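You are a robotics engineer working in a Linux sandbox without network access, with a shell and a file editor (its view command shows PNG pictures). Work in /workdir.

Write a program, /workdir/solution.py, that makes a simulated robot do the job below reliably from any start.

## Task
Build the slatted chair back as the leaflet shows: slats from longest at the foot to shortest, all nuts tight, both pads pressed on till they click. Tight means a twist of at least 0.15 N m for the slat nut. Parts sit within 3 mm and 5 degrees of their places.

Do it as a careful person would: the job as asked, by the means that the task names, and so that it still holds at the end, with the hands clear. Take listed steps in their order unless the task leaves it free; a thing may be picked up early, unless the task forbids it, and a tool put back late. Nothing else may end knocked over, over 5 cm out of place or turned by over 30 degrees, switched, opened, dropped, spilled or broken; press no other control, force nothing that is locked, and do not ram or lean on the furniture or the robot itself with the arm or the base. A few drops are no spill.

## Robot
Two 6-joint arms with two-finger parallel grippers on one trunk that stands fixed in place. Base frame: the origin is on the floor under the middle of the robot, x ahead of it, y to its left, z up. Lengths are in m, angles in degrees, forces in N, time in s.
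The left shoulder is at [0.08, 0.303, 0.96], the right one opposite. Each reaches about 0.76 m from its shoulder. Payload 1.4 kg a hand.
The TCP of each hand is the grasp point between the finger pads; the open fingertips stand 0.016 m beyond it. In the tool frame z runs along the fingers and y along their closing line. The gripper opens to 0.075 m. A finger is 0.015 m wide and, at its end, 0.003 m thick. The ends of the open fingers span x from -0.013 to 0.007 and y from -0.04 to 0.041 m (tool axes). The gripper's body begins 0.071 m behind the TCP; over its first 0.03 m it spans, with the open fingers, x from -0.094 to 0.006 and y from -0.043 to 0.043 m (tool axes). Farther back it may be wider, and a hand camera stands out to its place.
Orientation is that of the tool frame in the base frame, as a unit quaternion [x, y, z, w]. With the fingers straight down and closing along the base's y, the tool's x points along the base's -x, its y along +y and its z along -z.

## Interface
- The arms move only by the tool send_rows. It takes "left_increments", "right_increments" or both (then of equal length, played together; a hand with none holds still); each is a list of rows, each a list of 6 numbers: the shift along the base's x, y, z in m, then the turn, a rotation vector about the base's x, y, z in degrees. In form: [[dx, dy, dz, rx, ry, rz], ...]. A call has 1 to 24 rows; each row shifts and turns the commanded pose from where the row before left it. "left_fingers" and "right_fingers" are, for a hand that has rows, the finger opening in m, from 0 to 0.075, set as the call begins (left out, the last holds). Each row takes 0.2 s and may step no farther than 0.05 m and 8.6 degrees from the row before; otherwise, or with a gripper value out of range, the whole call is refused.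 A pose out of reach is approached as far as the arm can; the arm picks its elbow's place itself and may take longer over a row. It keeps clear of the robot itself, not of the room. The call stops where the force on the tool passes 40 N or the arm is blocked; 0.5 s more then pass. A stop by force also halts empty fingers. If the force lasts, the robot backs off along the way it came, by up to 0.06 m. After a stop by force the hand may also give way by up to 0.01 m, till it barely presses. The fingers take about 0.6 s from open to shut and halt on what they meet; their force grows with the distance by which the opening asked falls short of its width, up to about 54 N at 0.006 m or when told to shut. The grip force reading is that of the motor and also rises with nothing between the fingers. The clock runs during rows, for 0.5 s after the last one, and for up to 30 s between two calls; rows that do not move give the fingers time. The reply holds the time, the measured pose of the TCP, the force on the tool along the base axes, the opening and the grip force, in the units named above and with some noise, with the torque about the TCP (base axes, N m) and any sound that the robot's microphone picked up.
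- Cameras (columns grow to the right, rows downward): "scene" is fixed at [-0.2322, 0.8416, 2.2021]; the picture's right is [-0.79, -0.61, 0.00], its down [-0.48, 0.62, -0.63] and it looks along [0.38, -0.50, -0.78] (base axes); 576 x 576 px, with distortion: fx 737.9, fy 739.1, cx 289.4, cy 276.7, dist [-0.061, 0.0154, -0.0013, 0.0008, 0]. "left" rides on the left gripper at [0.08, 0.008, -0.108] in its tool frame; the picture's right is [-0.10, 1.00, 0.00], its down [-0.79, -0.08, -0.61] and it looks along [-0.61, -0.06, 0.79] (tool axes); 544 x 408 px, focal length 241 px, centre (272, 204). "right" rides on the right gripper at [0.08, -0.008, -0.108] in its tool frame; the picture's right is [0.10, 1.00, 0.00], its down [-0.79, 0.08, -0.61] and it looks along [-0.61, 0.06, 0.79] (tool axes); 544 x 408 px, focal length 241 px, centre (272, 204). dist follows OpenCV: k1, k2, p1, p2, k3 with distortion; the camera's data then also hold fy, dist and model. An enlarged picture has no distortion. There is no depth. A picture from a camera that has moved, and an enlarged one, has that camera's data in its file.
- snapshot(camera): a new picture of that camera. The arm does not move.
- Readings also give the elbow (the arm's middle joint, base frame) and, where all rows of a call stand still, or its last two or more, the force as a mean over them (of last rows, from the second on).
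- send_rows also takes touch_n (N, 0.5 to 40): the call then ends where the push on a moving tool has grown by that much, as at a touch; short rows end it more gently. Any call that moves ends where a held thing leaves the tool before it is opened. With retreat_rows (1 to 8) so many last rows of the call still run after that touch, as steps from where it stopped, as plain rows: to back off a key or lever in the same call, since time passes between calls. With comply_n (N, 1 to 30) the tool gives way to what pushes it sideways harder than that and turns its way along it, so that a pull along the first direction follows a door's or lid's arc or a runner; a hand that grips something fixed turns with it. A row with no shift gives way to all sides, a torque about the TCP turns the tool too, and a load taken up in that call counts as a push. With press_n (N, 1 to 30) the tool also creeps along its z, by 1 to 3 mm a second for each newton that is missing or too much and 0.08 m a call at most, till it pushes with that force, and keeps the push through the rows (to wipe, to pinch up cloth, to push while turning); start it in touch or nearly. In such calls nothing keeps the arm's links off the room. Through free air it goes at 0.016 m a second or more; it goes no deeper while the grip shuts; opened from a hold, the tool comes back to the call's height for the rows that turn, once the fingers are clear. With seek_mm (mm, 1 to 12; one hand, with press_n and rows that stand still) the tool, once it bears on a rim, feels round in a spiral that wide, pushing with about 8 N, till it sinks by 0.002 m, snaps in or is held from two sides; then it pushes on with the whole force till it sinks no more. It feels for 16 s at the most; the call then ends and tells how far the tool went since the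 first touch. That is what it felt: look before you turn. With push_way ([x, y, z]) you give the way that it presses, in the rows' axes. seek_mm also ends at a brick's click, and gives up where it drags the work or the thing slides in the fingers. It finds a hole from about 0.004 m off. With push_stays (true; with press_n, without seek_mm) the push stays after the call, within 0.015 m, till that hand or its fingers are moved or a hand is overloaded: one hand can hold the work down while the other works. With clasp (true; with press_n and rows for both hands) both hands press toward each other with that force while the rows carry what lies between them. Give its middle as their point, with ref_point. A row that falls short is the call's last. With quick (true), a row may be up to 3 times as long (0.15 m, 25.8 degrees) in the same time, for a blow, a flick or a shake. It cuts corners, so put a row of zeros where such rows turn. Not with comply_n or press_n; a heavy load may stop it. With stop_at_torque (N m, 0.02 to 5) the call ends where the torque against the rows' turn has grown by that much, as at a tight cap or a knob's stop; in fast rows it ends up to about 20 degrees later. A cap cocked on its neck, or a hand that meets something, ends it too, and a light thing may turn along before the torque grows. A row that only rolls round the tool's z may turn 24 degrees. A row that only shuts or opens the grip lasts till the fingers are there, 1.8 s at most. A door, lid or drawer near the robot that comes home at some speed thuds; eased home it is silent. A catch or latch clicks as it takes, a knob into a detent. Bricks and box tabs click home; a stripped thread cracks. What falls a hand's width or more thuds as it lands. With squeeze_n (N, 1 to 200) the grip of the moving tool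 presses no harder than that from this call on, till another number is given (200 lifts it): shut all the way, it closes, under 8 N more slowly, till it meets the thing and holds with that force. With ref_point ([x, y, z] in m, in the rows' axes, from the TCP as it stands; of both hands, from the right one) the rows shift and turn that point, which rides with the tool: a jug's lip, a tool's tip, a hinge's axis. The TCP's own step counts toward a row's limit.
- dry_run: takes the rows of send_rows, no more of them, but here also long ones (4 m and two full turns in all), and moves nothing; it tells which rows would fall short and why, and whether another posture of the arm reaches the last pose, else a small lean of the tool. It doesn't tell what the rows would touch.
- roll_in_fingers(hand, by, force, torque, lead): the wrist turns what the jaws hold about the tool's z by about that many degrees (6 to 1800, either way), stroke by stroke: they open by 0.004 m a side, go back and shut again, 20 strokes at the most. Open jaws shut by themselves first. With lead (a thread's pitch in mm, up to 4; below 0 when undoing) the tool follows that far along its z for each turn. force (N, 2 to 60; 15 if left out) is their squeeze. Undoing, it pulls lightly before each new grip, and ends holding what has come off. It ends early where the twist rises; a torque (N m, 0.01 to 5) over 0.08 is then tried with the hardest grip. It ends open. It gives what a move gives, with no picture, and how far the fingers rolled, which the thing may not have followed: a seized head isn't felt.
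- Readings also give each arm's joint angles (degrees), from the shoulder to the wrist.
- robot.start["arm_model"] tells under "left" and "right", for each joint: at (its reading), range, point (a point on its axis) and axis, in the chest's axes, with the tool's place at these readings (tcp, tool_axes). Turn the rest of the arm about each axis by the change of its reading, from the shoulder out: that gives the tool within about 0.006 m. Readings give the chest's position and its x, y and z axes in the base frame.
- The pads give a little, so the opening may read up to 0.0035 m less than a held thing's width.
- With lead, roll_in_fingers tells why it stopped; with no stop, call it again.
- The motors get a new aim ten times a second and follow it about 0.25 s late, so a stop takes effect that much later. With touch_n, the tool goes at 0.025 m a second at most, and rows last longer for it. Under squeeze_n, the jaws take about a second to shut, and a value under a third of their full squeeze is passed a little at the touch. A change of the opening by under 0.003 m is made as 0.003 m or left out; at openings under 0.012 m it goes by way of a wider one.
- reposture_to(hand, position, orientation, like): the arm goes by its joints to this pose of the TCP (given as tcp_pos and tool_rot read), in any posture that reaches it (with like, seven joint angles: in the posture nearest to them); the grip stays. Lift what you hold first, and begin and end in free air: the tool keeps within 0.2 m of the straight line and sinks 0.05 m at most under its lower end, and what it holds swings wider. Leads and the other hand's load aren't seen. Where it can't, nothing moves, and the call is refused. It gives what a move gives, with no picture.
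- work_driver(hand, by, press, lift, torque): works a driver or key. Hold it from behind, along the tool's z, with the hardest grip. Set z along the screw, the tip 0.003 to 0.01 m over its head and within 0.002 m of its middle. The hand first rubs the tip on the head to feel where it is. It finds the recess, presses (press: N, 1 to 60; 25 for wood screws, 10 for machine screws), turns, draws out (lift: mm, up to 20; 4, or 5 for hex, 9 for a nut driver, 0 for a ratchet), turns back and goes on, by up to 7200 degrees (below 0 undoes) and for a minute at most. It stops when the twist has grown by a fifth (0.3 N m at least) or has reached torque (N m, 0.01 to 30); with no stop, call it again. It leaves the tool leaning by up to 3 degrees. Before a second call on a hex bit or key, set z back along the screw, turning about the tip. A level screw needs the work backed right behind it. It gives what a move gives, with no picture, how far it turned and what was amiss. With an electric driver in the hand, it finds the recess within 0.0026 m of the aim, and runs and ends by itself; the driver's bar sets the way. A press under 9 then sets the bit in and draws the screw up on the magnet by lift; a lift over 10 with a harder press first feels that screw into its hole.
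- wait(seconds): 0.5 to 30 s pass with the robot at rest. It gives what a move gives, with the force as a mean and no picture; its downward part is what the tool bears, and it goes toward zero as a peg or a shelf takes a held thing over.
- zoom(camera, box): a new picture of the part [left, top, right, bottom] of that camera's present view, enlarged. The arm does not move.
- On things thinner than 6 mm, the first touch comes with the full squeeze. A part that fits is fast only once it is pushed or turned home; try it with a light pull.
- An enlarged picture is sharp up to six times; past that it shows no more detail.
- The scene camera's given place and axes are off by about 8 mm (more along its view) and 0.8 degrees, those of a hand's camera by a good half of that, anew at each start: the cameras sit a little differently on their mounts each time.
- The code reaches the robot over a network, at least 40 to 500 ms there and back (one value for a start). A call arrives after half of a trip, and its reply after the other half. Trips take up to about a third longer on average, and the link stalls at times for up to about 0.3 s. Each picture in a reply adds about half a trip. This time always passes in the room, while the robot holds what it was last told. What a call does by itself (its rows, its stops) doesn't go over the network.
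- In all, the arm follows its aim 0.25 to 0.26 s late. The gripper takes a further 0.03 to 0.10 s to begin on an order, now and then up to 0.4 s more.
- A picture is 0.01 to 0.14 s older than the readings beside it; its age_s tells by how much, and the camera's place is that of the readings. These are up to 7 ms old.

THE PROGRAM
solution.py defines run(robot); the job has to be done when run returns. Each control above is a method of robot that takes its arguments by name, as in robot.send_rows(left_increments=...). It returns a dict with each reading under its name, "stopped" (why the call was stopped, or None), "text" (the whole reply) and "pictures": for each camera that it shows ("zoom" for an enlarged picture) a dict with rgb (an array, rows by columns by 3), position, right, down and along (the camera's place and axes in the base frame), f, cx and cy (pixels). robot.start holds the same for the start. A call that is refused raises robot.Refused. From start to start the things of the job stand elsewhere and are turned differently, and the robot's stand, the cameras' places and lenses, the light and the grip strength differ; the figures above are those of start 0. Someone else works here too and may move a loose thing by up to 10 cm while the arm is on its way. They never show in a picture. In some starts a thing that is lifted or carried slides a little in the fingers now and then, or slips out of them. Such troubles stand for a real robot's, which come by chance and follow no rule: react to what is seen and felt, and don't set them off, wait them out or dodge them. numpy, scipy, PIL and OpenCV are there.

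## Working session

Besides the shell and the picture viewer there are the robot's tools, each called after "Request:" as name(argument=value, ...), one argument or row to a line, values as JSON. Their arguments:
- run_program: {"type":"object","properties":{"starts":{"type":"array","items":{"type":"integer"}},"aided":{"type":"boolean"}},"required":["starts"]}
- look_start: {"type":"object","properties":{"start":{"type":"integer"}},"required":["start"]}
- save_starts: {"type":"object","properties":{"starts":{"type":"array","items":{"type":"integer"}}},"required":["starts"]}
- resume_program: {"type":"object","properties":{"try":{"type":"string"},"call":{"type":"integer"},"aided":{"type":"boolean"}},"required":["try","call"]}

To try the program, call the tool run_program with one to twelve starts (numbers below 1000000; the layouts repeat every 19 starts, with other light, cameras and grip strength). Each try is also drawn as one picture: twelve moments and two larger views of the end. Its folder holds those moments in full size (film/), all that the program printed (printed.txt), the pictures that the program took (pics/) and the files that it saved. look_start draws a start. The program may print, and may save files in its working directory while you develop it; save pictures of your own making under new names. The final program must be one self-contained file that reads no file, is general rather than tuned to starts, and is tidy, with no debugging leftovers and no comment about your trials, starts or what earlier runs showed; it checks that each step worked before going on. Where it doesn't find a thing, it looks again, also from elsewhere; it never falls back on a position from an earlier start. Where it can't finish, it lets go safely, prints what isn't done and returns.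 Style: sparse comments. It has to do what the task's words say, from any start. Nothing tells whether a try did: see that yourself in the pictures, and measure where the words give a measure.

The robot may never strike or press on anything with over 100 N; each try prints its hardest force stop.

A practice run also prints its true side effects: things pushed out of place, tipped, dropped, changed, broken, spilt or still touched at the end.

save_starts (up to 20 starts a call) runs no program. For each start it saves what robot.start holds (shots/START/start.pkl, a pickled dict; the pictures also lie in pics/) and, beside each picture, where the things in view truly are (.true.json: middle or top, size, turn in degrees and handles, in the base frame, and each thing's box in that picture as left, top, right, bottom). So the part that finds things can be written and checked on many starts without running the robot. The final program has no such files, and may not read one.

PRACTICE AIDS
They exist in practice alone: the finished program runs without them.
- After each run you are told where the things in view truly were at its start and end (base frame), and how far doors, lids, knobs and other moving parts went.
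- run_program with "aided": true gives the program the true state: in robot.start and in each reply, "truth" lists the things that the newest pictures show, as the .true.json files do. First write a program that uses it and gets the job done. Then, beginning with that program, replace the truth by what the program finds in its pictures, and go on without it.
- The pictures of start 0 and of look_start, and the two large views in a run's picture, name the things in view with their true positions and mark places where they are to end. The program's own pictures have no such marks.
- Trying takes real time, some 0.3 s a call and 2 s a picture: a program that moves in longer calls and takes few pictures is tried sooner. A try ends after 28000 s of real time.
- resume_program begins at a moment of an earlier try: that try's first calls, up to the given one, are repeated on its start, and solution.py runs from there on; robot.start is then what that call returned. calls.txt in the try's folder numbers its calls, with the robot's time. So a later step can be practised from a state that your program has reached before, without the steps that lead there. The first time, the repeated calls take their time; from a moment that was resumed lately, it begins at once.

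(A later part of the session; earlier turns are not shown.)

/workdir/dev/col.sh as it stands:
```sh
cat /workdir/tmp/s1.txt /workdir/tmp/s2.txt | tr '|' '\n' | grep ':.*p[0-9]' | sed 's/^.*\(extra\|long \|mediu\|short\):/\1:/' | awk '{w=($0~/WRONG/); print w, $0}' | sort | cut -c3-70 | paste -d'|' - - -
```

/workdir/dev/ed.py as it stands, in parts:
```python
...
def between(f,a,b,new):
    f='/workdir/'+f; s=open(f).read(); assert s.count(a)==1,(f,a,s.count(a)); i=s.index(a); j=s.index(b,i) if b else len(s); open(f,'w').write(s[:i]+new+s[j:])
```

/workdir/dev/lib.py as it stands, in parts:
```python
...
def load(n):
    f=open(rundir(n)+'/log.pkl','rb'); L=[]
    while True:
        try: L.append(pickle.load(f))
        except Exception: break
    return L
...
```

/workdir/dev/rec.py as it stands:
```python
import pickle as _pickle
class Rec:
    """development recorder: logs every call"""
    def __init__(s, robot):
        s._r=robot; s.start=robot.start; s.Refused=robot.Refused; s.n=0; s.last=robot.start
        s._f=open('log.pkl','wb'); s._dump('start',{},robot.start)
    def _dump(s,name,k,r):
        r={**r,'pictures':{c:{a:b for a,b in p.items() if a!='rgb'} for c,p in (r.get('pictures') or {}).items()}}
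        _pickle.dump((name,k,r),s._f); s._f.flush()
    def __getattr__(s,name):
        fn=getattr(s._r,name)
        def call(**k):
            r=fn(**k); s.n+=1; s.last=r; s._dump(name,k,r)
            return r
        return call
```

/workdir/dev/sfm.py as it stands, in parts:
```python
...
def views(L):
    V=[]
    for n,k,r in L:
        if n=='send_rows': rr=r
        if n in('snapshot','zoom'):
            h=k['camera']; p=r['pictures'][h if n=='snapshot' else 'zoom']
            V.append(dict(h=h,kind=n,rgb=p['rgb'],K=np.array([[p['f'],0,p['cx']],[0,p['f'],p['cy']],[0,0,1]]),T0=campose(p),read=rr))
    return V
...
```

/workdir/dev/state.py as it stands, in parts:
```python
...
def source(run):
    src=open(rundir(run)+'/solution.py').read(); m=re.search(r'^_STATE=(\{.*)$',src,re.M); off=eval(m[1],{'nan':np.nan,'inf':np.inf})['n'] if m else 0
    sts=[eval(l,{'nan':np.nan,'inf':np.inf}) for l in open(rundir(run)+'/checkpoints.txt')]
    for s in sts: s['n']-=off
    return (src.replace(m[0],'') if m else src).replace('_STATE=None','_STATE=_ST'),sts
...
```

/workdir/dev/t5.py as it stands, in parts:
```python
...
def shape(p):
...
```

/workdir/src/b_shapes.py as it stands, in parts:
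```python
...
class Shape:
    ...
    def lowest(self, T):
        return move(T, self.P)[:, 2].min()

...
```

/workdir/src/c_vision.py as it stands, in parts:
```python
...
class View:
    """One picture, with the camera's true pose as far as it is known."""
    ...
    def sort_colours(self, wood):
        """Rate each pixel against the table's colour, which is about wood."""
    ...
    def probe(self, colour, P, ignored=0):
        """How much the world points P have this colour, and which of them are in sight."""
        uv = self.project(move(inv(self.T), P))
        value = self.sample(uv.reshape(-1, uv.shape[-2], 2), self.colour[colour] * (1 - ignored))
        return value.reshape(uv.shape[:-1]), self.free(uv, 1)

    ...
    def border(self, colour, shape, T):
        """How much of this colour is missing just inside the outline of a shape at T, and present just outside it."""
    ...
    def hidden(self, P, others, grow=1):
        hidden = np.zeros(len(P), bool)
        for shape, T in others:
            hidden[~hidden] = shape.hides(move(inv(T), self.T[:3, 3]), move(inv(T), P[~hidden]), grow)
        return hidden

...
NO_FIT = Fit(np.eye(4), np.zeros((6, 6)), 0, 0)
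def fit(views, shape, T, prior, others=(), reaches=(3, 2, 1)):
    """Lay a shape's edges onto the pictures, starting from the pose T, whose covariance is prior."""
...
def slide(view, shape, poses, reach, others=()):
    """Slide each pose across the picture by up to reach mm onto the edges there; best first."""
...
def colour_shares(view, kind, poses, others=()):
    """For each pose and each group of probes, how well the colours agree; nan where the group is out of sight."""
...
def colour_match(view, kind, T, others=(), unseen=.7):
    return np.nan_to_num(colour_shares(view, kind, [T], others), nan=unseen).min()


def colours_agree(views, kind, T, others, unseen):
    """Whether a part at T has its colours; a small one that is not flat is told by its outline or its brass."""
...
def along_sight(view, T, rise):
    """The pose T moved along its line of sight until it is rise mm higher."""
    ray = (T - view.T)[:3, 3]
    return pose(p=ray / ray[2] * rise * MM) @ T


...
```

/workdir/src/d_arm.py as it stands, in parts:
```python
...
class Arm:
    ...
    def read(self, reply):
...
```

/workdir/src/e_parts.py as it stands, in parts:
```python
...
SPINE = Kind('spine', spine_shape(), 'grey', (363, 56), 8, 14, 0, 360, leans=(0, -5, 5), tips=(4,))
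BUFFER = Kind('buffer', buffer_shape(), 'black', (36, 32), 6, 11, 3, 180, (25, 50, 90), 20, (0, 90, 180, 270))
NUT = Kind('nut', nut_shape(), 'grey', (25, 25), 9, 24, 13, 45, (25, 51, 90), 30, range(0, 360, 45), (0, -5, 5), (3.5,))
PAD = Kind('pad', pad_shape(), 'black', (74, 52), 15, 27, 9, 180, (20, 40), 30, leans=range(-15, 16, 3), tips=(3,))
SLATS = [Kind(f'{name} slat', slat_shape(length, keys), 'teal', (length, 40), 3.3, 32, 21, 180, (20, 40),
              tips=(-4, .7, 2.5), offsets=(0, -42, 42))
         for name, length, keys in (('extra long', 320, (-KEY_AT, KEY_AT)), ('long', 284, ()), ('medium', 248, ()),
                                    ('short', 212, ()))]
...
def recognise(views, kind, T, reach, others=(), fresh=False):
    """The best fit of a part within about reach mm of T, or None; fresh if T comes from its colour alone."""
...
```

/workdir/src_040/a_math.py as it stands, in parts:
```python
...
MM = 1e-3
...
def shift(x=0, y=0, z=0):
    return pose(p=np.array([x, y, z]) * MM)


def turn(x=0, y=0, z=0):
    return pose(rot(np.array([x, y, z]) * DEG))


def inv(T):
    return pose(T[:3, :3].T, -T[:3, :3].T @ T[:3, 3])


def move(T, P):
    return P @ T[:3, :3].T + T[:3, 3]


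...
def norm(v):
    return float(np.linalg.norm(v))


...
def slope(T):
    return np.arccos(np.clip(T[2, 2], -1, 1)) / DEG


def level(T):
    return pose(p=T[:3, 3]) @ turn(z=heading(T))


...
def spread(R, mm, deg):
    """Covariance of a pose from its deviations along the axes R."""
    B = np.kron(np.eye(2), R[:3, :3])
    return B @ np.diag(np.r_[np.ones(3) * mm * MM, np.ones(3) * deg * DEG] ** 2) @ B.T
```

```bash
cd /workdir; cat > tmp/e1.py <<'EOF'
exec(open('/workdir/dev/ed.py').read())
between('src/c_vision.py','def colours_agree(','def along_sight','''def colours_agree(views, kind, T, others, unseen):
    """Whether a part at T has its colours; a small one that is not flat is told by its outline or its brass."""
    if kind.long and views[0].border(kind.colour, kind.shape, T)[0] > .07:
        return False
    if slope(T) < 15 or kind.long:
        return colour_match(views[0], kind, T, others, unseen) > .6
    if not colour_shares(views[0], kind, [T], others)[0, 0] > .5:
        return False
    brass = move(T, kind.shape.brass)
    if not len(brass):
        return views[-1].border(kind.colour, kind.shape, T)[1] < .35
    brass = brass[~views[-1].hidden(brass, [(kind.shape, T), *others], -.3)]
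    return len(brass) < 8 or views[-1].probe('brass', brass)[0].sum() > 1


''')
between('src/e_parts.py','def recognise(','def find_spine','''def recognise(views, kind, T, reach, others, fresh=False):
    """The best fit of a part within about reach mm of T, or None; fresh if T comes from its colour alone.

    others are the spine and what is on it.
    """
    def plausible(found):
        sunk = others[0][1][2, 3] - kind.shape.lowest(found.T)
        if found.count < 60 or found.score < (.58 if kind.long else .68) or sunk > (6 if kind.long else 12) * MM:
            return False
        trusted = not fresh and not kind.long and found.score > .72 and slope(found.T) < 20
        return trusted or colours_agree(views, kind, found.T, others, 0 if fresh else .7)

    def best_of(guesses, height, roll, pitch):
        prior = spread(level(T), np.array([reach, reach, height]), np.array([roll, pitch, 10]))
        fits = [fit(views, kind.shape, guess, prior, others, (5, 3, 1.5, 1)) for guess in guesses]
        return max(filter(plausible, fits), key=lambda found: found.score, default=NO_FIT)

    def slid(poses):
        return slide(views[0 if kind.long else -1], kind.shape, poses, reach, others)
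    up, unsure = shift(z=kind.centre), fresh or slope(T) > 20
    upright = level(T @ up) @ inv(up) if slope(T) > 20 else T
    yaws = range(0, kind.period, 15) if kind is NUT or (unsure and not kind.long) else (-2, 0, 2) if unsure else (0,)
    guesses = [upright] + slid([upright @ turn(z=yaw) for yaw in yaws])[:3]
    doubt = 8 if unsure else 4
    best = best_of(guesses, doubt, *((.5, doubt / 2 if unsure else 1) if kind.long else (doubt, doubt)))
    if unsure and best.score < (.1 if kind.long else .8):
        tumbled = best_of([T] + slid(kind.tumbled(upright)), 8, 10, 10)
        if tumbled.score > best.score + .02 + slope(tumbled.T) / 1500:
            best = tumbled
    if best is NO_FIT:
        return None
    if slope(best.T) > (45 if kind is PAD else 20):
        return best
    flat = best_of([along_sight(views[0], level(best.T @ up), ((T - best.T) @ up)[2, 3] / MM) @ inv(up)], 3, .4, .4)
    return flat if flat.score > best.score - (.025 if kind in (BUFFER, NUT) else .05) else best


''')
EOF
python3 tmp/e1.py; cat tmp/m1.txt tmp/m2.txt; cd dev
(MOST=8 WORD='extra long' python3 t_slats.py 40_42 40_49 > ../tmp/s1.txt 2>&1 &); MOST=10 python3 t_slats.py 40_51 40_47 > ../tmp/s2.txt 2>&1; sleep 15;  bash col.sh; grep -c ':-' ../tmp/s[12].txt
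```

```text
40_55 108 2163 2164 256s
40_53 53 1786 1787 85s
extra:p0r0/0 s69 z23 lo23 b3,0 |extra:p0r1/0 s70 z22 lo22 b0,0 |extra:p0r1/0 s74 z23 lo23 b0,0 
extra:p12r1/11 s63 z27 lo13 b0,0 |extra:p12r1/11 s67 z25 lo12 b0,0 |extra:p12r1/11 s70 z28 lo14 b4,0 
extra:p12r1/11 s73 z28 lo14 b1,0 |extra:p14r1/13 s61 z26 lo8 b1,0 |extra:p14r1/13 s61 z27 lo10 b1,0 
extra:p14r2/13 s61 z25 lo8 b4,0 |extra:p1r0/0 s71 z23 lo22 b0,0 |long :p0r0/0 s61 z18 lo17 b0,0 
long :p0r0/0 s61 z19 lo19 b0,0 |long :p0r0/0 s62 z18 lo18 b0,0 |long :p0r0/0 s63 z22 lo22 b0,0 
long :p0r0/0 s64 z18 lo18 b0,0 |long :p0r0/0 s69 z22 lo22 b0,0 |long :p0r0/0 s69 z24 lo24 b1,0 
long :p0r0/0 s71 z20 lo20 b0,0 |long :p0r0/0 s80 z24 lo23 b0,0 |long :p0r1/0 s72 z21 lo20 b0,0 
long :p0r1/0 s72 z22 lo22 b0,0 |long :p1r0/0 s73 z26 lo25 b4,0 |long :p4r4/0 s62 z-1 lo-5 b0,1 
mediu:p0r0/0 s63 z23 lo23 b0,0 |mediu:p0r0/0 s63 z23 lo23 b0,0 |mediu:p0r0/0 s65 z19 lo19 b0,0 
mediu:p0r0/0 s65 z20 lo19 b0,0 |mediu:p0r0/0 s70 z23 lo23 b0,0 |mediu:p0r0/0 s71 z23 lo23 b0,0 
mediu:p0r0/0 s72 z20 lo20 b1,0 |mediu:p0r1/0 s62 z19 lo19 b0,0 |mediu:p0r1/0 s67 z22 lo22 b0,0 
mediu:p0r1/0 s75 z24 lo24 b0,0 |mediu:p0r6/0 s66 z18 lo16 b0,0 |mediu:p14r2/13 s72 z25 lo8 b1,0 
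mediu:p1r0/0 s73 z24 lo23 b0,0 |mediu:p1r1/0 s69 z22 lo21 b0,0 |mediu:p1r1/0 s70 z23 lo22 b0,0 
mediu:p1r1/0 s72 z25 lo24 b0,0 |short:p0r0/0 s65 z19 lo19 b0,0 |short:p0r0/0 s75 z21 lo21 b1,0 
short:p0r0/0 s77 z23 lo22 b0,0 |short:p0r0/0 s84 z23 lo23 b0,2 |short:p0r1/0 s63 z20 lo19 b0,0 
short:p0r1/0 s63 z22 lo21 b1,0 |short:p0r1/0 s64 z20 lo20 b0,0 |short:p0r1/0 s64 z23 lo22 b1,0 
short:p0r1/0 s66 z19 lo19 b1,0 |short:p0r1/0 s66 z20 lo20 b0,0 |short:p0r1/0 s69 z22 lo21 b1,0 
short:p0r2/0 s72 z23 lo23 b0,0 |short:p1r0/0 s73 z24 lo24 b1,0 |short:p1r0/0 s75 z24 lo23 b1,0 
short:p1r0/0 s76 z24 lo24 b1,0 |short:p1r0/0 s81 z24 lo24 b1,0 |short:p1r1/0 s73 z24 lo24 b0,0 
short:p1r1/0 s74 z23 lo22 b1,0 ||
../tmp/s1.txt:11
../tmp/s2.txt:10
```

```bash
cd /workdir/dev; cat > t_reg.py <<'EOF'
"""t_reg.py run... : the stored recognise calls again with the current src; prints where the result differs from the old one or the truth"""
from lib import *
KINDS={k.name:k for k in [SPINE,BUFFER,NUT,PAD]+SLATS}
def view(d):
    v=View.__new__(View); v.rgb=cv2.imread(d['file'])[...,::-1].astype(np.float32); v.f,v.centre,v.T=d['f'],d['centre'],d['T']
    v.size=np.array(v.rgb.shape[1::-1]); v.smooth=cv2.GaussianBlur(np.sqrt(v.rgb+4),(0,0),.8); v.mask=cv2.imdecode(d['mask'],0); v.sort_colours(d['wood']); return v
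def judge(c,T):
    kind=KINDS[c['kind']]; off=np.array(c['spine']['centre'][:2])-c['others'][0][1][:2,3]
    ts=[t for t in c['truth'] if (t['name']==kind.name if kind.long else kind.name in t['name'])]
    if not ts: return 'none'
    p=(T@shift(z=kind.centre))[:3,3]; t=min(ts,key=lambda t:norm(np.array(t['centre'][:2])-off-p[:2]))
    d=norm(np.array(t['centre'][:2])-off-p[:2])/MM
    return f"d{d:.0f} tilt {slope(T):.0f}/{t['tilt']}"
if __name__=='__main__':
  only=os.environ.get('KIND','')
  for run in sys.argv[1:]:
    same=0
    for k,c in enumerate(pickle.load(open(f'/workdir/reg/{run}.pkl','rb'))):
        if only not in c['kind']: continue
        views=[view(d) for d in c['views']]; kind=KINDS[c['kind']]
        f=recognise(views,kind,c['T'],c['reach'],[(KINDS[n].shape,U) for n,U in c['others']],c['fresh']); old=c['old']
        if (not f and not old) or (f and old and norm((f.T-old[0])[:3,3])<2.5*MM and abs(slope(f.T)-slope(old[0]))<3): same+=1; continue
        print(run,k,c['n'],c['by'],c['kind'],'| old',old and '%.2f '%old[1]+judge(c,old[0]),'| new',f and '%.2f '%f.score+judge(c,f.T),
              '%.1f mm'%(norm((f.T-old[0])[:3,3])/MM) if f and old else '',flush=True)
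    print(run,'same',same,flush=True)
EOF
sleep 420; cat ../tmp/m1.txt ../tmp/m2.txt
```

```text
40_55 108 2163 2164 256s
40_42 17 593 594 460s
40_47 56 1754 1755 117s
40_38 55 1610 1611 101s
40_41 61 1581 1582 113s
40_53 53 1786 1787 85s
40_49 28 637 638 400s
40_51 24 724 725 352s
40_52 56 1726 1727 96s
40_48 62 1553 1554 125s
```

```bash
cd /workdir/dev; sleep 100; cat ../tmp/m1.txt ../tmp/m2.txt | wc -l; export OMP_NUM_THREADS=1 OPENBLAS_NUM_THREADS=1; (python3 t_reg.py 40_55 40_42 40_47 40_38 40_41 40_44 > ../tmp/s1.txt 2>&1 &);  python3 t_reg.py 40_53 40_49 40_51 40_52 40_48 40_50 > ../tmp/s2.txt 2>&1; sleep 30; cat ../tmp/s1.txt ../tmp/s2.txt | cut -c1-150 | head -70
```

```text
12
40_55 0 72 parts_in buffer | old 0.81 d5 tilt 96/0 | new 0.78 d5 tilt 0/0 7.8 mm
40_55 1 75 pick buffer | old 0.73 d8 tilt 101/0 | new 0.79 d5 tilt 0/0 2.4 mm
40_55 31 243 parts_in buffer | old 0.68 d124 tilt 101/0 | new None 
40_55 32 250 parts_in buffer | old 0.77 d212 tilt 33/90 | new None 
40_55 39 257 parts_in buffer | old 0.72 d232 tilt 35/90 | new None 
40_55 57 283 pick buffer | old 0.69 d7 tilt 90/90 | new 0.77 d7 tilt 90/90 11.6 mm
40_55 same 102
40_42 same 17
40_47 22 372 parts_in medium slat | old 0.71 d1 tilt 13/13 | new 0.70 d2 tilt 13/13 3.2 mm
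40_53 21 374 parts_in short slat | old 0.78 d7 tilt 5/0 | new 0.74 d7 tilt 1/0 0.2 mm
40_53 same 52
40_49 0 83 parts_in buffer | old 0.79 d3 tilt 92/0 | new 0.72 d3 tilt 0/0 8.2 mm
40_49 1 86 pick buffer | old None | new 0.77 d2 tilt 1/0 
40_49 same 26
40_51 21 314 parts_in long slat | old 0.72 d70 tilt 1/0 | new None 
40_51 23 350 sits long slat | old 0.82 d442 tilt 0/0 | new None 
40_51 same 22
40_52 same 56
40_48 same 62
40_50 same 56
```

```bash
cd /workdir/dev; sleep 60; tail -n +9 ../tmp/s1.txt | cut -c1-150; for r in 42 49 51; do python3 - <<EOF
from state import *
src,sts=source('40_$r'); print([(s['n'],s['name']) for s in sts if s['n']>200][:6])
EOF
done; cat multi.py | cut -c1-200; cat e20.py
```

```text
40_47 22 372 parts_in medium slat | old 0.71 d1 tilt 13/13 | new 0.70 d2 tilt 13/13 3.2 mm
40_47 same 55
40_38 same 55
40_41 0 74 parts_in buffer | old 0.79 d5 tilt 96/0 | new 0.74 d4 tilt 0/0 7.1 mm
40_41 1 77 pick buffer | old None | new 0.77 d2 tilt 0/0 
[(217, 'buffer 4'), (231, 'insert buffer 4'), (252, 'extra long slat'), (263, 'recover'), (267, 'extra long slat'), (324, 'recover')]
[(211, 'insert buffer 4'), (236, 'extra long slat'), (249, 'recover'), (253, 'extra long slat'), (313, 'recover'), (315, 'extra long slat')]
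[(209, 'buffer 4'), (221, 'insert buffer 4'), (242, 'extra long slat'), (261, 'recover'), (265, 'extra long slat'), (289, 'insert extra long slat')]
"""multi.py 'run|checkpoint|index|last step' ... -> solution.py that resumes any of these, chosen by the robot's time"""
import sys,glob
from lib import load,rundir,re
src=''.join(open(f).read() for f in sorted(glob.glob('/workdir/src/*.py')))+open('/workdir/dev/rec.py').read()+open('/workdir/dev/drv.py').read()
S=[]
for a in sys.argv[1:]:
    run,name,index,last=a.split('|'); d=rundir(run)
    st=[s for l in open(d+'/checkpoints.txt') for s in [eval(l,{'inf':1e999})] if s['name']==name][int(index)]
    L=load(run); off=len(open(d+'/calls.txt').read().strip().split('\n'))-len(L) if '_STATES=' in open(d+'/solution.py').read() or '\n_STATE={' in open(d+'/solution.py').read() else 0
    st['time']=next(r['time'] for _,_,r in L[:max(1,st['n']-off+1)][::-1] if 'time' in r); st['last']=last; S.append(st); print('resume',d.split('/')[-1],'call',st['n'],'time',st['time'])
src+=f'_STATES={S!r}\n'+'''
@_guard
def _run(job):
    for step in job.steps:
        if step not in job.done: job.attempt(job.mount,step)
        if step.name==_STATE['last']: break
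    job.leave()
def run(robot):
    global _STATE
    _STATE=min(_STATES,key=lambda s:abs(s['time']-robot.start['time']))
    _run(robot)
'''
compile(src,'solution.py','exec'); open('/workdir/solution.py','w').write(src)
@_guard
def run(job):
    try:
        if job.origin is None: job.attempt(job.calibrate)
        if not _STATE or _STATE['name']=='pull': job.attempt(job.pull_spine)
        for step in job.steps:
            if step not in job.done: job.attempt(job.mount,step)
    finally:
        job.leave()
```

```bash
cd /workdir/dev; python3 multi.py '40_42|recover|0|long slat' '40_49|recover|0|long slat' '40_51|recover|0|long slat'
```

```text
resume 040_start42 call 263 time 443.2
resume 040_start49 call 249 time 461.9
resume 040_start51 call 261 time 472.7
```

Request:
resume_program(
  try="040_start42",
  call=263,
  aided=true,
)

```text
start 42: the program ran to its end; ended at 547 s after 76 calls; force stops 0; side effects: none; picture: runs/041_start42/film.png
truly, at the start (base frame, m): backrest spine middle [0.36, 0.034, 0.764], turned -90.0 degrees; rubber buffer middle [0.309, -0.245, 0.751], turned 125.0 degrees; extra long slat middle [0.36, 0.269, 0.778], turned -90.0 degrees; rubber buffer middle [0.283, -0.31, 0.746], turned 104.0 degrees; long slat middle [0.36, 0.479, 0.774], turned -90.0 degrees; rubber buffer middle [0.273, -0.183, 0.746], turned -9.0 degrees; medium slat middle [0.36, 0.409, 0.772], turned -90.0 degrees; rubber buffer middle [0.298, -0.395, 0.746], turned -17.0 degrees; short slat middle [0.36, 0.339, 0.769], turned -90.0 degrees; slat nut middle [0.423, -0.205, 0.762], turned -90.0 degrees; slat nut middle [0.423, -0.269, 0.762], turned -90.0 degrees; slat nut middle [0.423, -0.333, 0.762], turned -90.0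 degrees; slat nut middle [0.39, -0.421, 0.756], turned -102.0 degrees; lumbar pad middle [0.497, -0.241, 0.763], turned 0.0 degrees; lumbar pad middle [0.497, -0.361, 0.763], turned 0.0 degrees; buffer board middle [0.435, -0.301, 0.751], turned -90.0 degrees
truly, at the end (base frame, m): backrest spine middle [0.346, 0.035, 0.764], turned -91.0 degrees; rubber buffer middle [0.345, -0.036, 0.762], turned 90.0 degrees; extra long slat middle [0.347, 0.124, 0.785], turned -91.0 degrees; rubber buffer middle [0.348, 0.123, 0.762], turned -91.0 degrees; long slat middle [0.346, 0.043, 0.781], turned -91.0 degrees; rubber buffer middle [0.344, -0.117, 0.762], turned -90.0 degrees; medium slat middle [0.36, 0.409, 0.772], turned -90.0 degrees; rubber buffer middle [0.347, 0.043, 0.762], turned 89.0 degrees; short slat middle [0.36, 0.339, 0.769], turned -90.0 degrees; slat nut middle [0.423, -0.205, 0.762], turned -90.0 degrees; slat nut middle [0.423, -0.269, 0.762], turned -90.0 degrees; slat nut middle [0.423, -0.333, 0.762], turned -90.0 degrees; slat nut middle [0.39, -0.421, 0.756], turned -102.0 degrees; lumbar pad middle [0.497, -0.241, 0.763], turned 0.0 degrees; lumbar pad middle [0.497, -0.361, 0.763], turned 0.0 degrees; slat board middle [0.36, 0.374, 0.753], turned -90.0 degrees
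```

Request:
resume_program(
  try="040_start51",
  call=261,
  aided=true,
)

```text
start 51: the program ran to its end; ended at 586 s after 81 calls; force stops 0; side effects: none; picture: runs/042_start51/film.png
truly, at the start (base frame, m): backrest spine middle [0.395, -0.001, 0.764], turned -90.0 degrees; rubber buffer middle [0.301, -0.223, 0.746], turned 164.0 degrees; extra long slat middle [0.395, 0.234, 0.778], turned -90.0 degrees; rubber buffer middle [0.356, -0.29, 0.753], turned 132.0 degrees; long slat middle [0.395, 0.444, 0.774], turned -90.0 degrees; rubber buffer middle [0.297, -0.422, 0.746], turned 150.0 degrees; medium slat middle [0.395, 0.374, 0.772], turned -90.0 degrees; rubber buffer middle [0.348, -0.355, 0.751], turned -66.0 degrees; short slat middle [0.395, 0.304, 0.769], turned -90.0 degrees; slat nut middle [0.458, -0.24, 0.762], turned -90.0 degrees; slat nut middle [0.458, -0.304, 0.762], turned -90.0 degrees; slat nut middle [0.458, -0.368, 0.762], turned -90.0 degrees; slat nut middle [0.458, -0.432, 0.762], turned -90.0 degrees; lumbar pad middle [0.532, -0.276, 0.763], turned 0.0 degrees; lumbar pad middle [0.532, -0.396, 0.763], turned 0.0 degrees; slat board middle [0.395, 0.339, 0.753], turned -90.0 degrees
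truly, at the end (base frame, m): backrest spine middle [0.341, -0.003, 0.764], turned -90.0 degrees; rubber buffer middle [0.341, 0.085, 0.762], turned -89.0 degrees; extra long slat middle [0.341, 0.085, 0.785], turned -90.0 degrees; rubber buffer middle [0.342, -0.075, 0.762], turned 91.0 degrees; long slat middle [0.341, 0.005, 0.781], turned -90.0 degrees; rubber buffer middle [0.341, 0.005, 0.762], turned -90.0 degrees; medium slat middle [0.395, 0.374, 0.772], turned -90.0 degrees; rubber buffer middle [0.342, -0.154, 0.762], turned -90.0 degrees; short slat middle [0.395, 0.304, 0.769], turned -90.0 degrees; slat nut middle [0.458, -0.24, 0.762], turned -90.0 degrees; slat nut middle [0.458, -0.304, 0.762], turned -90.0 degrees; slat nut middle [0.458, -0.368, 0.762], turned -90.0 degrees; slat nut middle [0.458, -0.432, 0.762], turned -90.0 degrees; lumbar pad middle [0.532, -0.276, 0.763], turned 0.0 degrees; lumbar pad middle [0.532, -0.396, 0.763], turned 0.0 degrees; slat board middle [0.395, 0.339, 0.753], turned -90.0 degrees
```

```bash
cd /workdir; cat runs/041_start42/printed.txt runs/042_start51/printed.txt | cut -c1-200 | head; cat dev/tr.sh; grep -v "^ *$" runs/041_start42/trace.txt | cut -c1-170 | head -50
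```

```text
#!/bin/bash
# tr.sh run_start [extra pattern to hide]
f=$(ls -d /workdir/runs/$(printf %03d ${1%_*})_start${1#*_})/trace.txt
grep -v "grip change\|spine change\|^  \+File\|^    \+[a-z~^]\|land from\|^$${2:+\|$2}" $f | cut -c1-150
   0  443.2 ===== extra long slat
   3  448.8 look left [346.88 281.61] from [ 311.28  211.93 1021.13] yaw 91.0 slope 13.1
   4  448.8 recognise extra long slat 0.65 n 1245 [348.29 281.41 776.85] yaw -178.5 slope 14.0 moved [ 0.18  2.01  3.7   0.24  1.04 -1.07]
   4  448.8 plan [348.29 281.41 776.85] yaw -178.5 slope 14.0 cost 2.1 ('left', 'tool yaw 1 tilt -8 lean 0')
   7  456.0 recognise extra long slat 0.69 n 684 [349.18 281.45 774.64] yaw -178.6 slope 14.3 moved [ 0.9   0.04 -2.21  0.27  0.25 -0.12]
   7  456.0 plan [349.18 281.45 774.64] yaw -178.6 slope 14.3 cost 1.6 ('left', 'tool yaw 1 tilt -8 lean 1')
   9  459.8 pushed: miss [ 1.56 -0.25  1.4  -0.02 -0.22  0.07] force [-1.7  -0.19  0.68]
  10  461.6 grasp left miss [ 1.85 -0.05  1.37  0.02 -0.26 -0.01] width 39.4
  13  463.8 grip change [-0.41 -0.16  0.53  0.65  0.39 -0.01] score 0.69
  13  463.8 insert left
  16  466.7 grip change [-0.15  0.04 -0.1  -0.11 -0.66 -0.03] score 0.70
  16  466.7 spine change [ 1.58  1.44  0.61  0.11 -0.29  0.32] score 0.74 n 410
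  16  466.7 sight: part at [-3.51  1.48 49.95  0.79 -1.19]
  19  472.5 pushed: miss [-1.48  1.2  -0.84  0.32  0.15  0.05] force [-0.14 -0.39 -0.49]
  21  472.5 grip change [-0.07 -0.05 -0.07  0.24 -0.09 -0.06] score 0.71
  21  472.5 spine change [-1.91 -1.24 -0.74 -0.04  0.37 -0.4 ] score 0.78 n 408
  21  472.5 sight: part at [-0.36  2.46  4.03 -0.47  0.08]
  21  472.5 land from [-0.36  2.46  4.83  0.12 -0.32  0.49]
  27  480.0 landed    [ 0.17  0.31 -1.87 -0.42  0.01  0.49] pulses 5 [-0.1   0.59 -0.3 ]
  28  482.0 pushed: miss [ 0.1   0.29  2.46 -0.36 -0.14  0.32] force [-0.32 -0.03  2.16]
  30  482.0 grip change [-0.18  0.05 -0.01 -0.13 -0.15  0.  ] score 0.70
  30  482.0 spine change [ 0.08 -0.2  -0.37  0.06 -0.05  0.15] score 0.76 n 452
  30  482.0 sight: part at [ 0.49  0.47 -6.23 -0.45 -0.37]
  31  484.2 pushed: miss [ 0.83  0.29  4.08 -0.28 -0.32  0.16] force [-1.87  1.44  2.79]
  36  489.9 spine change [ 0.32  0.15  0.46  0.21  0.17 -0.1 ] score 0.72 n 566
  36  489.9 recognise extra long slat 0.66 n 559 [334.31 135.05 777.62] yaw 0.9 slope 0.6 moved [ 0.06  0.43  1.21  0.34 -0.25  0.01]
  36  489.9 sits True [ 0.62  0.4   0.45  0.34 -0.25  0.01]
  36  489.9 ===== long slat
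  38  494.9 look left [347.67 376.26] from [ 268.39  338.81 1017.37] yaw 89.7 slope 0.5
  39  494.9 recognise long slat 0.73 n 427 [335.62 493.57 768.31] yaw 1.5 slope 0.2 moved [-1.38  0.57 -0.87  0.13  0.2   1.46]
  39  494.9 plan [335.62 493.57 768.31] yaw 1.5 slope 0.2 cost 0.7 ('left', 'tool yaw 1 tilt 0 lean 0')
  42  501.8 recognise long slat 0.84 n 302 [337.03 492.77 770.24] yaw 1.6 slope 0.4 moved [ 1.41 -0.8   1.93 -0.12  0.18  0.18]
  42  501.8 plan [337.03 492.77 770.24] yaw 1.6 slope 0.4 cost 0.4 ('left', 'tool yaw 2 tilt 0 lean 0')
  44  505.8 pushed: miss [-1.5   1.23  0.96 -0.09  0.18 -0.01] force [-0.4   0.12  0.79]
  45  507.5 grasp left miss [-1.45  1.05  0.79 -0.11  0.18 -0.03] width 39.300000000000004
  48  509.7 grip change [ 0.32 -0.18  0.07 -0.11 -0.34 -0.15] score 0.83
  48  509.7 insert left
  51  514.6 grip change [-0.49  0.05  0.66  0.37 -0.32  0.08] score 0.83
  51  514.6 spine change [ 0.59  2.07  0.13 -0.11 -0.17  0.3 ] score 0.71 n 472
  51  514.6 sight: part at [-2.92 -5.67 60.88 -0.96  0.49]
  54  520.4 pushed: miss [ 0.27 -1.17 -0.13 -0.08 -0.1  -0.3 ] force [-0.28  0.03 -0.4 ]
  56  520.4 grip change [ 0.03  0.01  0.02 -1.1   0.36  0.03] score 0.81
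  56  520.4 spine change [-1.21 -2.13  0.02 -0.12  0.27 -0.35] score 0.76 n 460
  56  520.4 sight: part at [ 1.29  0.88  3.85  1.12 -0.  ]
  56  520.4 land from [ 1.29  0.88  4.65  1.12 -0.    0.  ]
  60  525.8 landed    [-0.34 -0.08  0.09  0.84  0.68  0.08] pulses 3 [-0.7   1.05  0.28]
  63  530.4 pushed: miss [ 0.45 -0.5   2.46  0.04 -0.26 -0.03] force [ 2.01 -1.45  1.95]
  65  530.4 grip change [-0.77  0.06  0.31 -0.14  0.24 -0.  ] score 0.79
  65  530.4 spine change [ 0.49 -0.52  0.27 -0.01 -0.14  0.22] score 0.72 n 491
  65  530.4 sight: part at [ 0.9   0.09 -7.12  0.18  0.12]
```

```bash
cd /workdir; cat src/*.py | awk 'length>120' | wc -l; cat dev/drv.py | cut -c1-240; cat dev/build.py
```

```text
28
import functools as _ft, traceback as _tb
np.set_printoptions(precision=2,suppress=True,linewidth=200)
_UN=np.repeat([MM,DEG],3)
_STATE=None
def _plain(x):
    if isinstance(x,np.ndarray): return ('np',x.tolist())
    if isinstance(x,Kind): return ('kind',x.name)
    if isinstance(x,Step): return ('step',x.name)
    if isinstance(x,dict): return ('dict',[(_plain(k),_plain(v)) for k,v in x.items()])
    if isinstance(x,(list,set)): return (type(x).__name__,[_plain(v) for v in x])
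    if isinstance(x,np.generic): return x.item()
    return x
def _back(x,job):
    if not isinstance(x,tuple): return x
    t,v=x
    if t=='np': return np.array(v)
    if t=='kind': return next(k for k in [BUFFER,NUT,PAD,SPINE,*SLATS] if k.name==v)
    if t=='step': return next(s for s in job.steps if s.name==v)
    if t=='dict': return {_back(a,job):_back(b,job) for a,b in v}
    return (list if t=='list' else set)(_back(a,job) for a in v)
def _checkpoint(job,name):
    r=job.link.robot
    st=dict(name=name,n=r.n+(_STATE['n'] if _STATE else 0),model=job._model,job={k:_plain(v) for k,v in vars(job).items() if k not in('link','arms','left','right','steps','_model','random')},
        arms=[{k:_plain(v) for k,v in vars(a).items() if k not in('link','chain')} for a in job.arms])
    open('checkpoints.txt','a').write(repr(st)+'\n')
def _make(robot):
    if _STATE: robot.start={**robot.start,**_STATE['model']}
    job=Job(robot); job._model={k:robot.start[k] for k in('arm_model','chest position')}
    if _STATE:
        for k,v in _STATE['job'].items(): setattr(job,k.replace('dropped','last_seen'),_back(v,job))
        for a,d in zip(job.arms,_STATE['arms']):
            for k,v in d.items(): setattr(a,k,_back(v,job))
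        job.waiting=job.waiting if isinstance(job.waiting,dict) else {}; job.done=set(job.done)
        for a in job.arms: a.first_grip=a.grip if a.first_grip is None else a.first_grip
    _G['job']=job
    return job
_G={}
def _log(*a):
    r=_G['job'].link
    open('trace.txt','a').write(f"{r.robot.n:4d} {r.reply.get('time',0):6.1f} "+' '.join(str(x) for x in a)+'\n')
def _wrap(cls,name,after=None,before=None):
    fn=getattr(cls,name)
    @_ft.wraps(fn)
    def w(self,*a,**k):
        if before: before(self,*a,**k)
        try: out=fn(self,*a,**k)
        except Trouble as t:
            if not getattr(t,'told',0): _log('TROUBLE in',name,':',t); t.told=1
            raise
        if after: after(self,out,*a,**k)
        return out
    setattr(cls,name,w)
def _p(T): return f"{T[:3,3]/MM} yaw {heading(T):.1f} slope {slope(T):.1f}"
def _true(j,step,word):
    T=j.link.reply.get('truth',[]); p=j.seat(step)[:2,3]+[.02,0]
    return [(t['centre'][2],t['yaw']) for t in T if (word in t['name'] and norm(t['centre'][:2]-p)<.035) or 'spine' in t['name']]
def _hooks():
    def b(j,step): _log('=====',step.name); _checkpoint(j,step.name)
    _wrap(Job,'mount',before=b)
    _wrap(Job,'pull_spine',before=lambda j:_checkpoint(j,'pull'),after=lambda j,o:_log('pulled',_p(j.spine)))
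    _wrap(Job,'calibrate',after=lambda j,o:_log('calibrated',_p(j.spine),[gap(a.eye,a.mount)/_UN for a in j.arms]))
    _wrap(Job,'plan',after=lambda j,o,step,T,v:_log('plan',_p(T),'cost %.1f'%o[0],o[1] and (o[1].name,'tool yaw %.0f tilt %.0f lean %.0f'%(heading(o[2]@turn(y=180)),-np.arcsin(o[2][2,0])/DEG,np.arcsin(o[2][2,1])/DEG))))
    _wrap(Job,'grasp',after=lambda j,o,arm,kind,tool,w:_log('grasp',arm.name,'miss',gap(arm.tool(),tool)/_UN,'width',arm.width))
    def g0(j,arm,views): _G['g']=arm.grip
    _wrap(Job,'see_grip',before=g0,after=lambda j,o,arm,views:_log('grip change',gap(arm.grip,_G['g'])/_UN,'score %.2f'%_G['best']))
    def s0(j,*a,**k): _G['s']=j.spine
    _wrap(Job,'see_spine',before=s0,after=lambda j,o,*a,**k:_log('spine change',gap(j.spine,_G['s'])/_UN,'score %.2f n %d'%(_G['fit'].score,_G['fit'].count)))
    def l0(a,T,g,*r): _G.update(T=T,lg=g,n0=a.link.robot.n); _log('land from',gap(a.tool()@g,T)/_UN)
    _wrap(Arm,'land',before=l0,after=lambda a,o,T,g,*r:_log('landed   ',gap(a.tool()@g,T)/_UN,'pulses',a.link.robot.n-_G['n0']-1,a.force))
    def sg(j,o,arm,step): _log('sight: part at',gap(arm.tool()@arm.grip,shift(z=step.travel)@j.seat(step))[:5]/_UN[:5])
    _wrap(Job,'sight',after=sg)
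    def go(j,o,arm,*poses,**k):
        if k.get('free') is False and not k.get('quick'): _log('pushed: miss',gap(arm.tool(),poses[-1])/_UN,'force',arm.force)
    _wrap(Job,'go',after=go)
    _wrap(Job,'relay',before=lambda j,arm,step,rest:_log('relay',arm.name,_p(rest)))
    _wrap(Job,'put_down',before=lambda j,arm:_log('put down',arm.name,'slope %.0f'%slope(righted(arm.grip)@arm.grip)),after=lambda j,o,arm:_log('   at',j.last_seen/MM))
    _wrap(Job,'insert',before=lambda j,arm,step:(_log('insert',arm.name),_checkpoint(j,'insert '+step.name)))
    _wrap(Job,'sits',after=lambda j,o,step,*a:_log('sits',o,gap(j.spine@j.fitted[step],j.seat(step))/_UN))
    _wrap(Job,'look_over',after=lambda j,o,arm,pts,*a,**k:_log('look',arm.name,pts.mean(0)[:2]/MM,'from',_p(arm.tool()@turn(y=180))))
    def tw0(j,arm,*a): _G.update(start=arm.tool(),tq=[])
    def tw(j,o,arm,step,sweep,care): _log('twist',arm.name,'by %.0f/%.0f'%((heading(_G['start']@inv(arm.tool()))+20)%360-20,o[0]),'w %.1f'%arm.width,'from',((_G['start']-j.at_nut(step,0))[:3,3]/MM).round(1),'T',' '.join(str(round(t*100)) fo
    _wrap(Job,'twist',before=tw0,after=tw)
    _wrap(Arm,'send',after=lambda a,o,*r,**k:_G.setdefault('tq',[]).append(a.torque))
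    _wrap(Job,'tighten',before=lambda j,step:_checkpoint(j,'tighten '+step.name)); _wrap(Job,'click',before=lambda j,step:_checkpoint(j,'click '+step.name))
    _wrap(Arm,'press',after=lambda a,o,n,**k:_log('pressed',a.name,a.force,'clicks',a.link.clicks,'deep %.0f'%((a.tool()-a.tool(a.aim))[2,3]/MM)))
    _wrap(Job,'recover',before=lambda j:(_log('recover'),_checkpoint(j,'recover')))
    def ask(l,r,name,**k):
        t=[x[:110] for x in r['text'].split('\n') if x.startswith(('heard','stopped')) or 'out of reach' in x]
        if t: _log('   !',t)
    _wrap(Link,'ask',after=ask)
    for n in('pick','fetch','search_spine'): _wrap(Job,n)
    global fit,recognise
    f0,r0=fit,recognise
    def fit(*a,**k):
        f=_G['fit']=f0(*a,**k)
        _G['best']=max(f.score,_G.get('best',0) if _G.get('views') is a[0] and _G.get('shape') is a[1] else 0); _G['views'],_G['shape']=a[:2]
        return f
    def recognise(views,kind,T,*a,**k):
        f=r0(views,kind,T,*a,**k)
        _log('recognise',kind.name,f'{f.score:.2f} n {f.count} {_p(f.T)} moved {gap(f.T,T)/_UN}' if f else f"none at {_p(T)} best {_G['best']:.2f}")
        return f
_hooks()
def _guard(fn):
    def run(robot):
        job=_make(robot if hasattr(type(robot),'reply') else Rec(robot))
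        try: fn(job)
        except Exception as e:
            _log(_tb.format_exc()); print('FAILED',repr(e))
    return run
"""build.py main.py [run checkpoint-name] -> solution.py"""
import sys,glob
src=''.join(open(f).read() for f in sorted(glob.glob('/workdir/src/*.py')))+open('/workdir/dev/rec.py').read()+open('/workdir/dev/drv.py').read()
if len(sys.argv)>2:
    a,b=sys.argv[2].split('_'); d=glob.glob(f'/workdir/runs/{int(a):03d}_*start{b}')[0]
    st=[s for l in open(d+'/checkpoints.txt') for s in [eval(l,{'inf':1e999})] if s['name']==sys.argv[3]][int(sys.argv[4]) if len(sys.argv)>4 else 0]
    src+=f'_STATE={st!r}\n'; print('resume',d.split('/')[-1],'call',st['n'])
src+=open(sys.argv[1]).read()
compile(src,'solution.py','exec'); open('/workdir/solution.py','w').write(src)
```

```bash
cd /workdir; cp -r src src_042; grep -nE '^.{121,}$' src/*.py | cut -d: -f1,2 | tr '\n' ' '; echo; grep -hE '^.{121,}$' src/*.py
```

```text
src/b_shapes.py:58 src/b_shapes.py:133 src/b_shapes.py:163 src/b_shapes.py:187 src/c_vision.py:37 src/c_vision.py:41 src/d_arm.py:102 src/d_arm.py:221 src/d_arm.py:240 src/e_parts.py:7 src/e_parts.py:96 src/e_parts.py:97 src/e_parts.py:98 src/f_job.py:147 src/f_job.py:150 src/f_job.py:170 src/g_job.py:49 src/g_job.py:69 src/g_job.py:81 src/g_job.py:95 src/g_job.py:97 src/g_job.py:136 src/g_job.py:233 src/g_job.py:255 src/g_job.py:278 src/g_job.py:282 src/g_job.py:285 src/g_job.py:436 
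        self.probes = [(np.array(group) * MM, wanted) for groups, wanted in ((inside, 1), (outside, 0)) for group in groups]
    inside = [(x, 20, BAR_TOP) for x in POSTS + [40, 40, 40, 22]] + [(x, 41, FOOT_TOP) for x in (-172, -136)] + [(174, 6, BAR_TOP)]
    s.loft([ring(75.4 - 2 * inset, 53.8 - 2 * inset, 17.7 - .95 * inset, z) for inset, z in [(.5, 12.5), (0, 15.2)] + dome],
        piece = np.vstack([cuts, rim[(rim[:, 0] > low - .1) & (rim[:, 0] < high + .1) & (np.abs(rim[:, 0]) > end - .1)]])
        teal = ramp(green, .14, .22) * ramp(green - cool / 3, .05, .11) * ramp(cool - green, .45, .3) * ramp(cool - green, -.15, -.03)
            'grey': ramp(cool, .1, .22) * ramp(green - .5 * cool, .2, .1) * ramp(cool, .75, .6) * ramp(light, -1, -.7) * (1 - teal),
        low, high = np.maximum(chain.low / DEG + 1.5, [-90, -24, 27, -90, 0, -180]), np.minimum(chain.high / DEG - 1.5, 154)
        self.kick[j] = np.minimum(self.kick[j] + np.clip(way * (step - self.q + before), -.15 * DEG, .2 * DEG), 1.2 * DEG)
        """Lower the point grip of the tool with the shoulder until it is within so many mm of T or bears on something."""
    The fingers close along one of its yaws, at one of offsets along it, with their tips one of tips above its lowest point.
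    buffers = [Step(f'buffer {k + 1}', BUFFER, shift(x, 0, BAR_TOP), POST_TOP - BAR_TOP, on_bar) for k, x in enumerate(POSTS)]
    slats = [Step(kind.name, kind, shift(x, 0, slat) @ turn(z=90), POST_TOP - slat, on_foot) for kind, x in zip(SLATS, POSTS)]
    nuts = [Step(f'nut {k + 1}', NUT, shift(x, 0, nut), STUD_TOP - nut, on_slats(POSTS[1:], 36, .2, 0), 6, under=slats[k])
            guesses = [flat] if reach < 5 else slide(views[0], shape, [flat @ turn(z=yaw) for yaw in yaws], reach, others)
                             (9,) * (reach > 50) + (5, 3, 1.5, 1)) for T in guesses[:3]), key=lambda f: f.score, default=None)
            best = max((fit(views, kind.shape, guess, prior, self.things(), (4, 2.5, 1.5, 1)) for guess in guesses or [found.T]),
        """The cheapest way to take a part at T, counting then(arm, grip) for what follows: cost, arm, tool pose, grip."""
        P = move(tool, np.array([(x, side * (opening / 2 + y), 16) for side in (-1, 1) for x in (-8, 0, 8) for y in (-3, 1, 5)]) * MM)
                cost, arm, *_ = self.best_pick(step.kind, T, lambda arm, grip: 2 * self.seating(arm, step, grip)[0], limit=9)
            best = cheapest([best, self.best_pick(kind, T, lambda arm, grip: 5 + self.relaying(arm, step, grip, onward)[0], view)])
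            best = cheapest([best, self.best_pick(kind, T, lambda arm, grip: 15 + slope(righted(grip) @ grip) / 4, view)])
        areas = [outline(pose(p=[*spot, self.table]), *size) for spot in [start] + sorted(spots, key=lambda spot: norm(spot - start))]
            options.append(self.best_pick(SPINE, T, lambda arm, grip: abs(x) / 30 + arm.effort(shift(-far - 8) @ T @ inv(grip), 1)))
            found = fit(views, step.base.kind.shape, self.spine @ self.fitted[step.base], spread(self.spine, 1.5, np.array([1, 1, 2])), others)
        spots = sorted(itertools.product(np.arange(.28, .5, .02), np.arange(0, .62, .02) * arm.side, range(-90, 91, 30)),
            for (ground, height), (x, y, yaw) in itertools.product((('table', 0), ('bare board', 9)), spots) if view else ():
                if (np.prod(view.probe(ground, move(place, room)), 0).min() > .4 and not self.over_assembly(move(place, room))
            self.go(arm, shift(z=11) @ arm.tool(), *back, fingers=38, wait=2, speed=110, still=4, quick=True, free=False)
```

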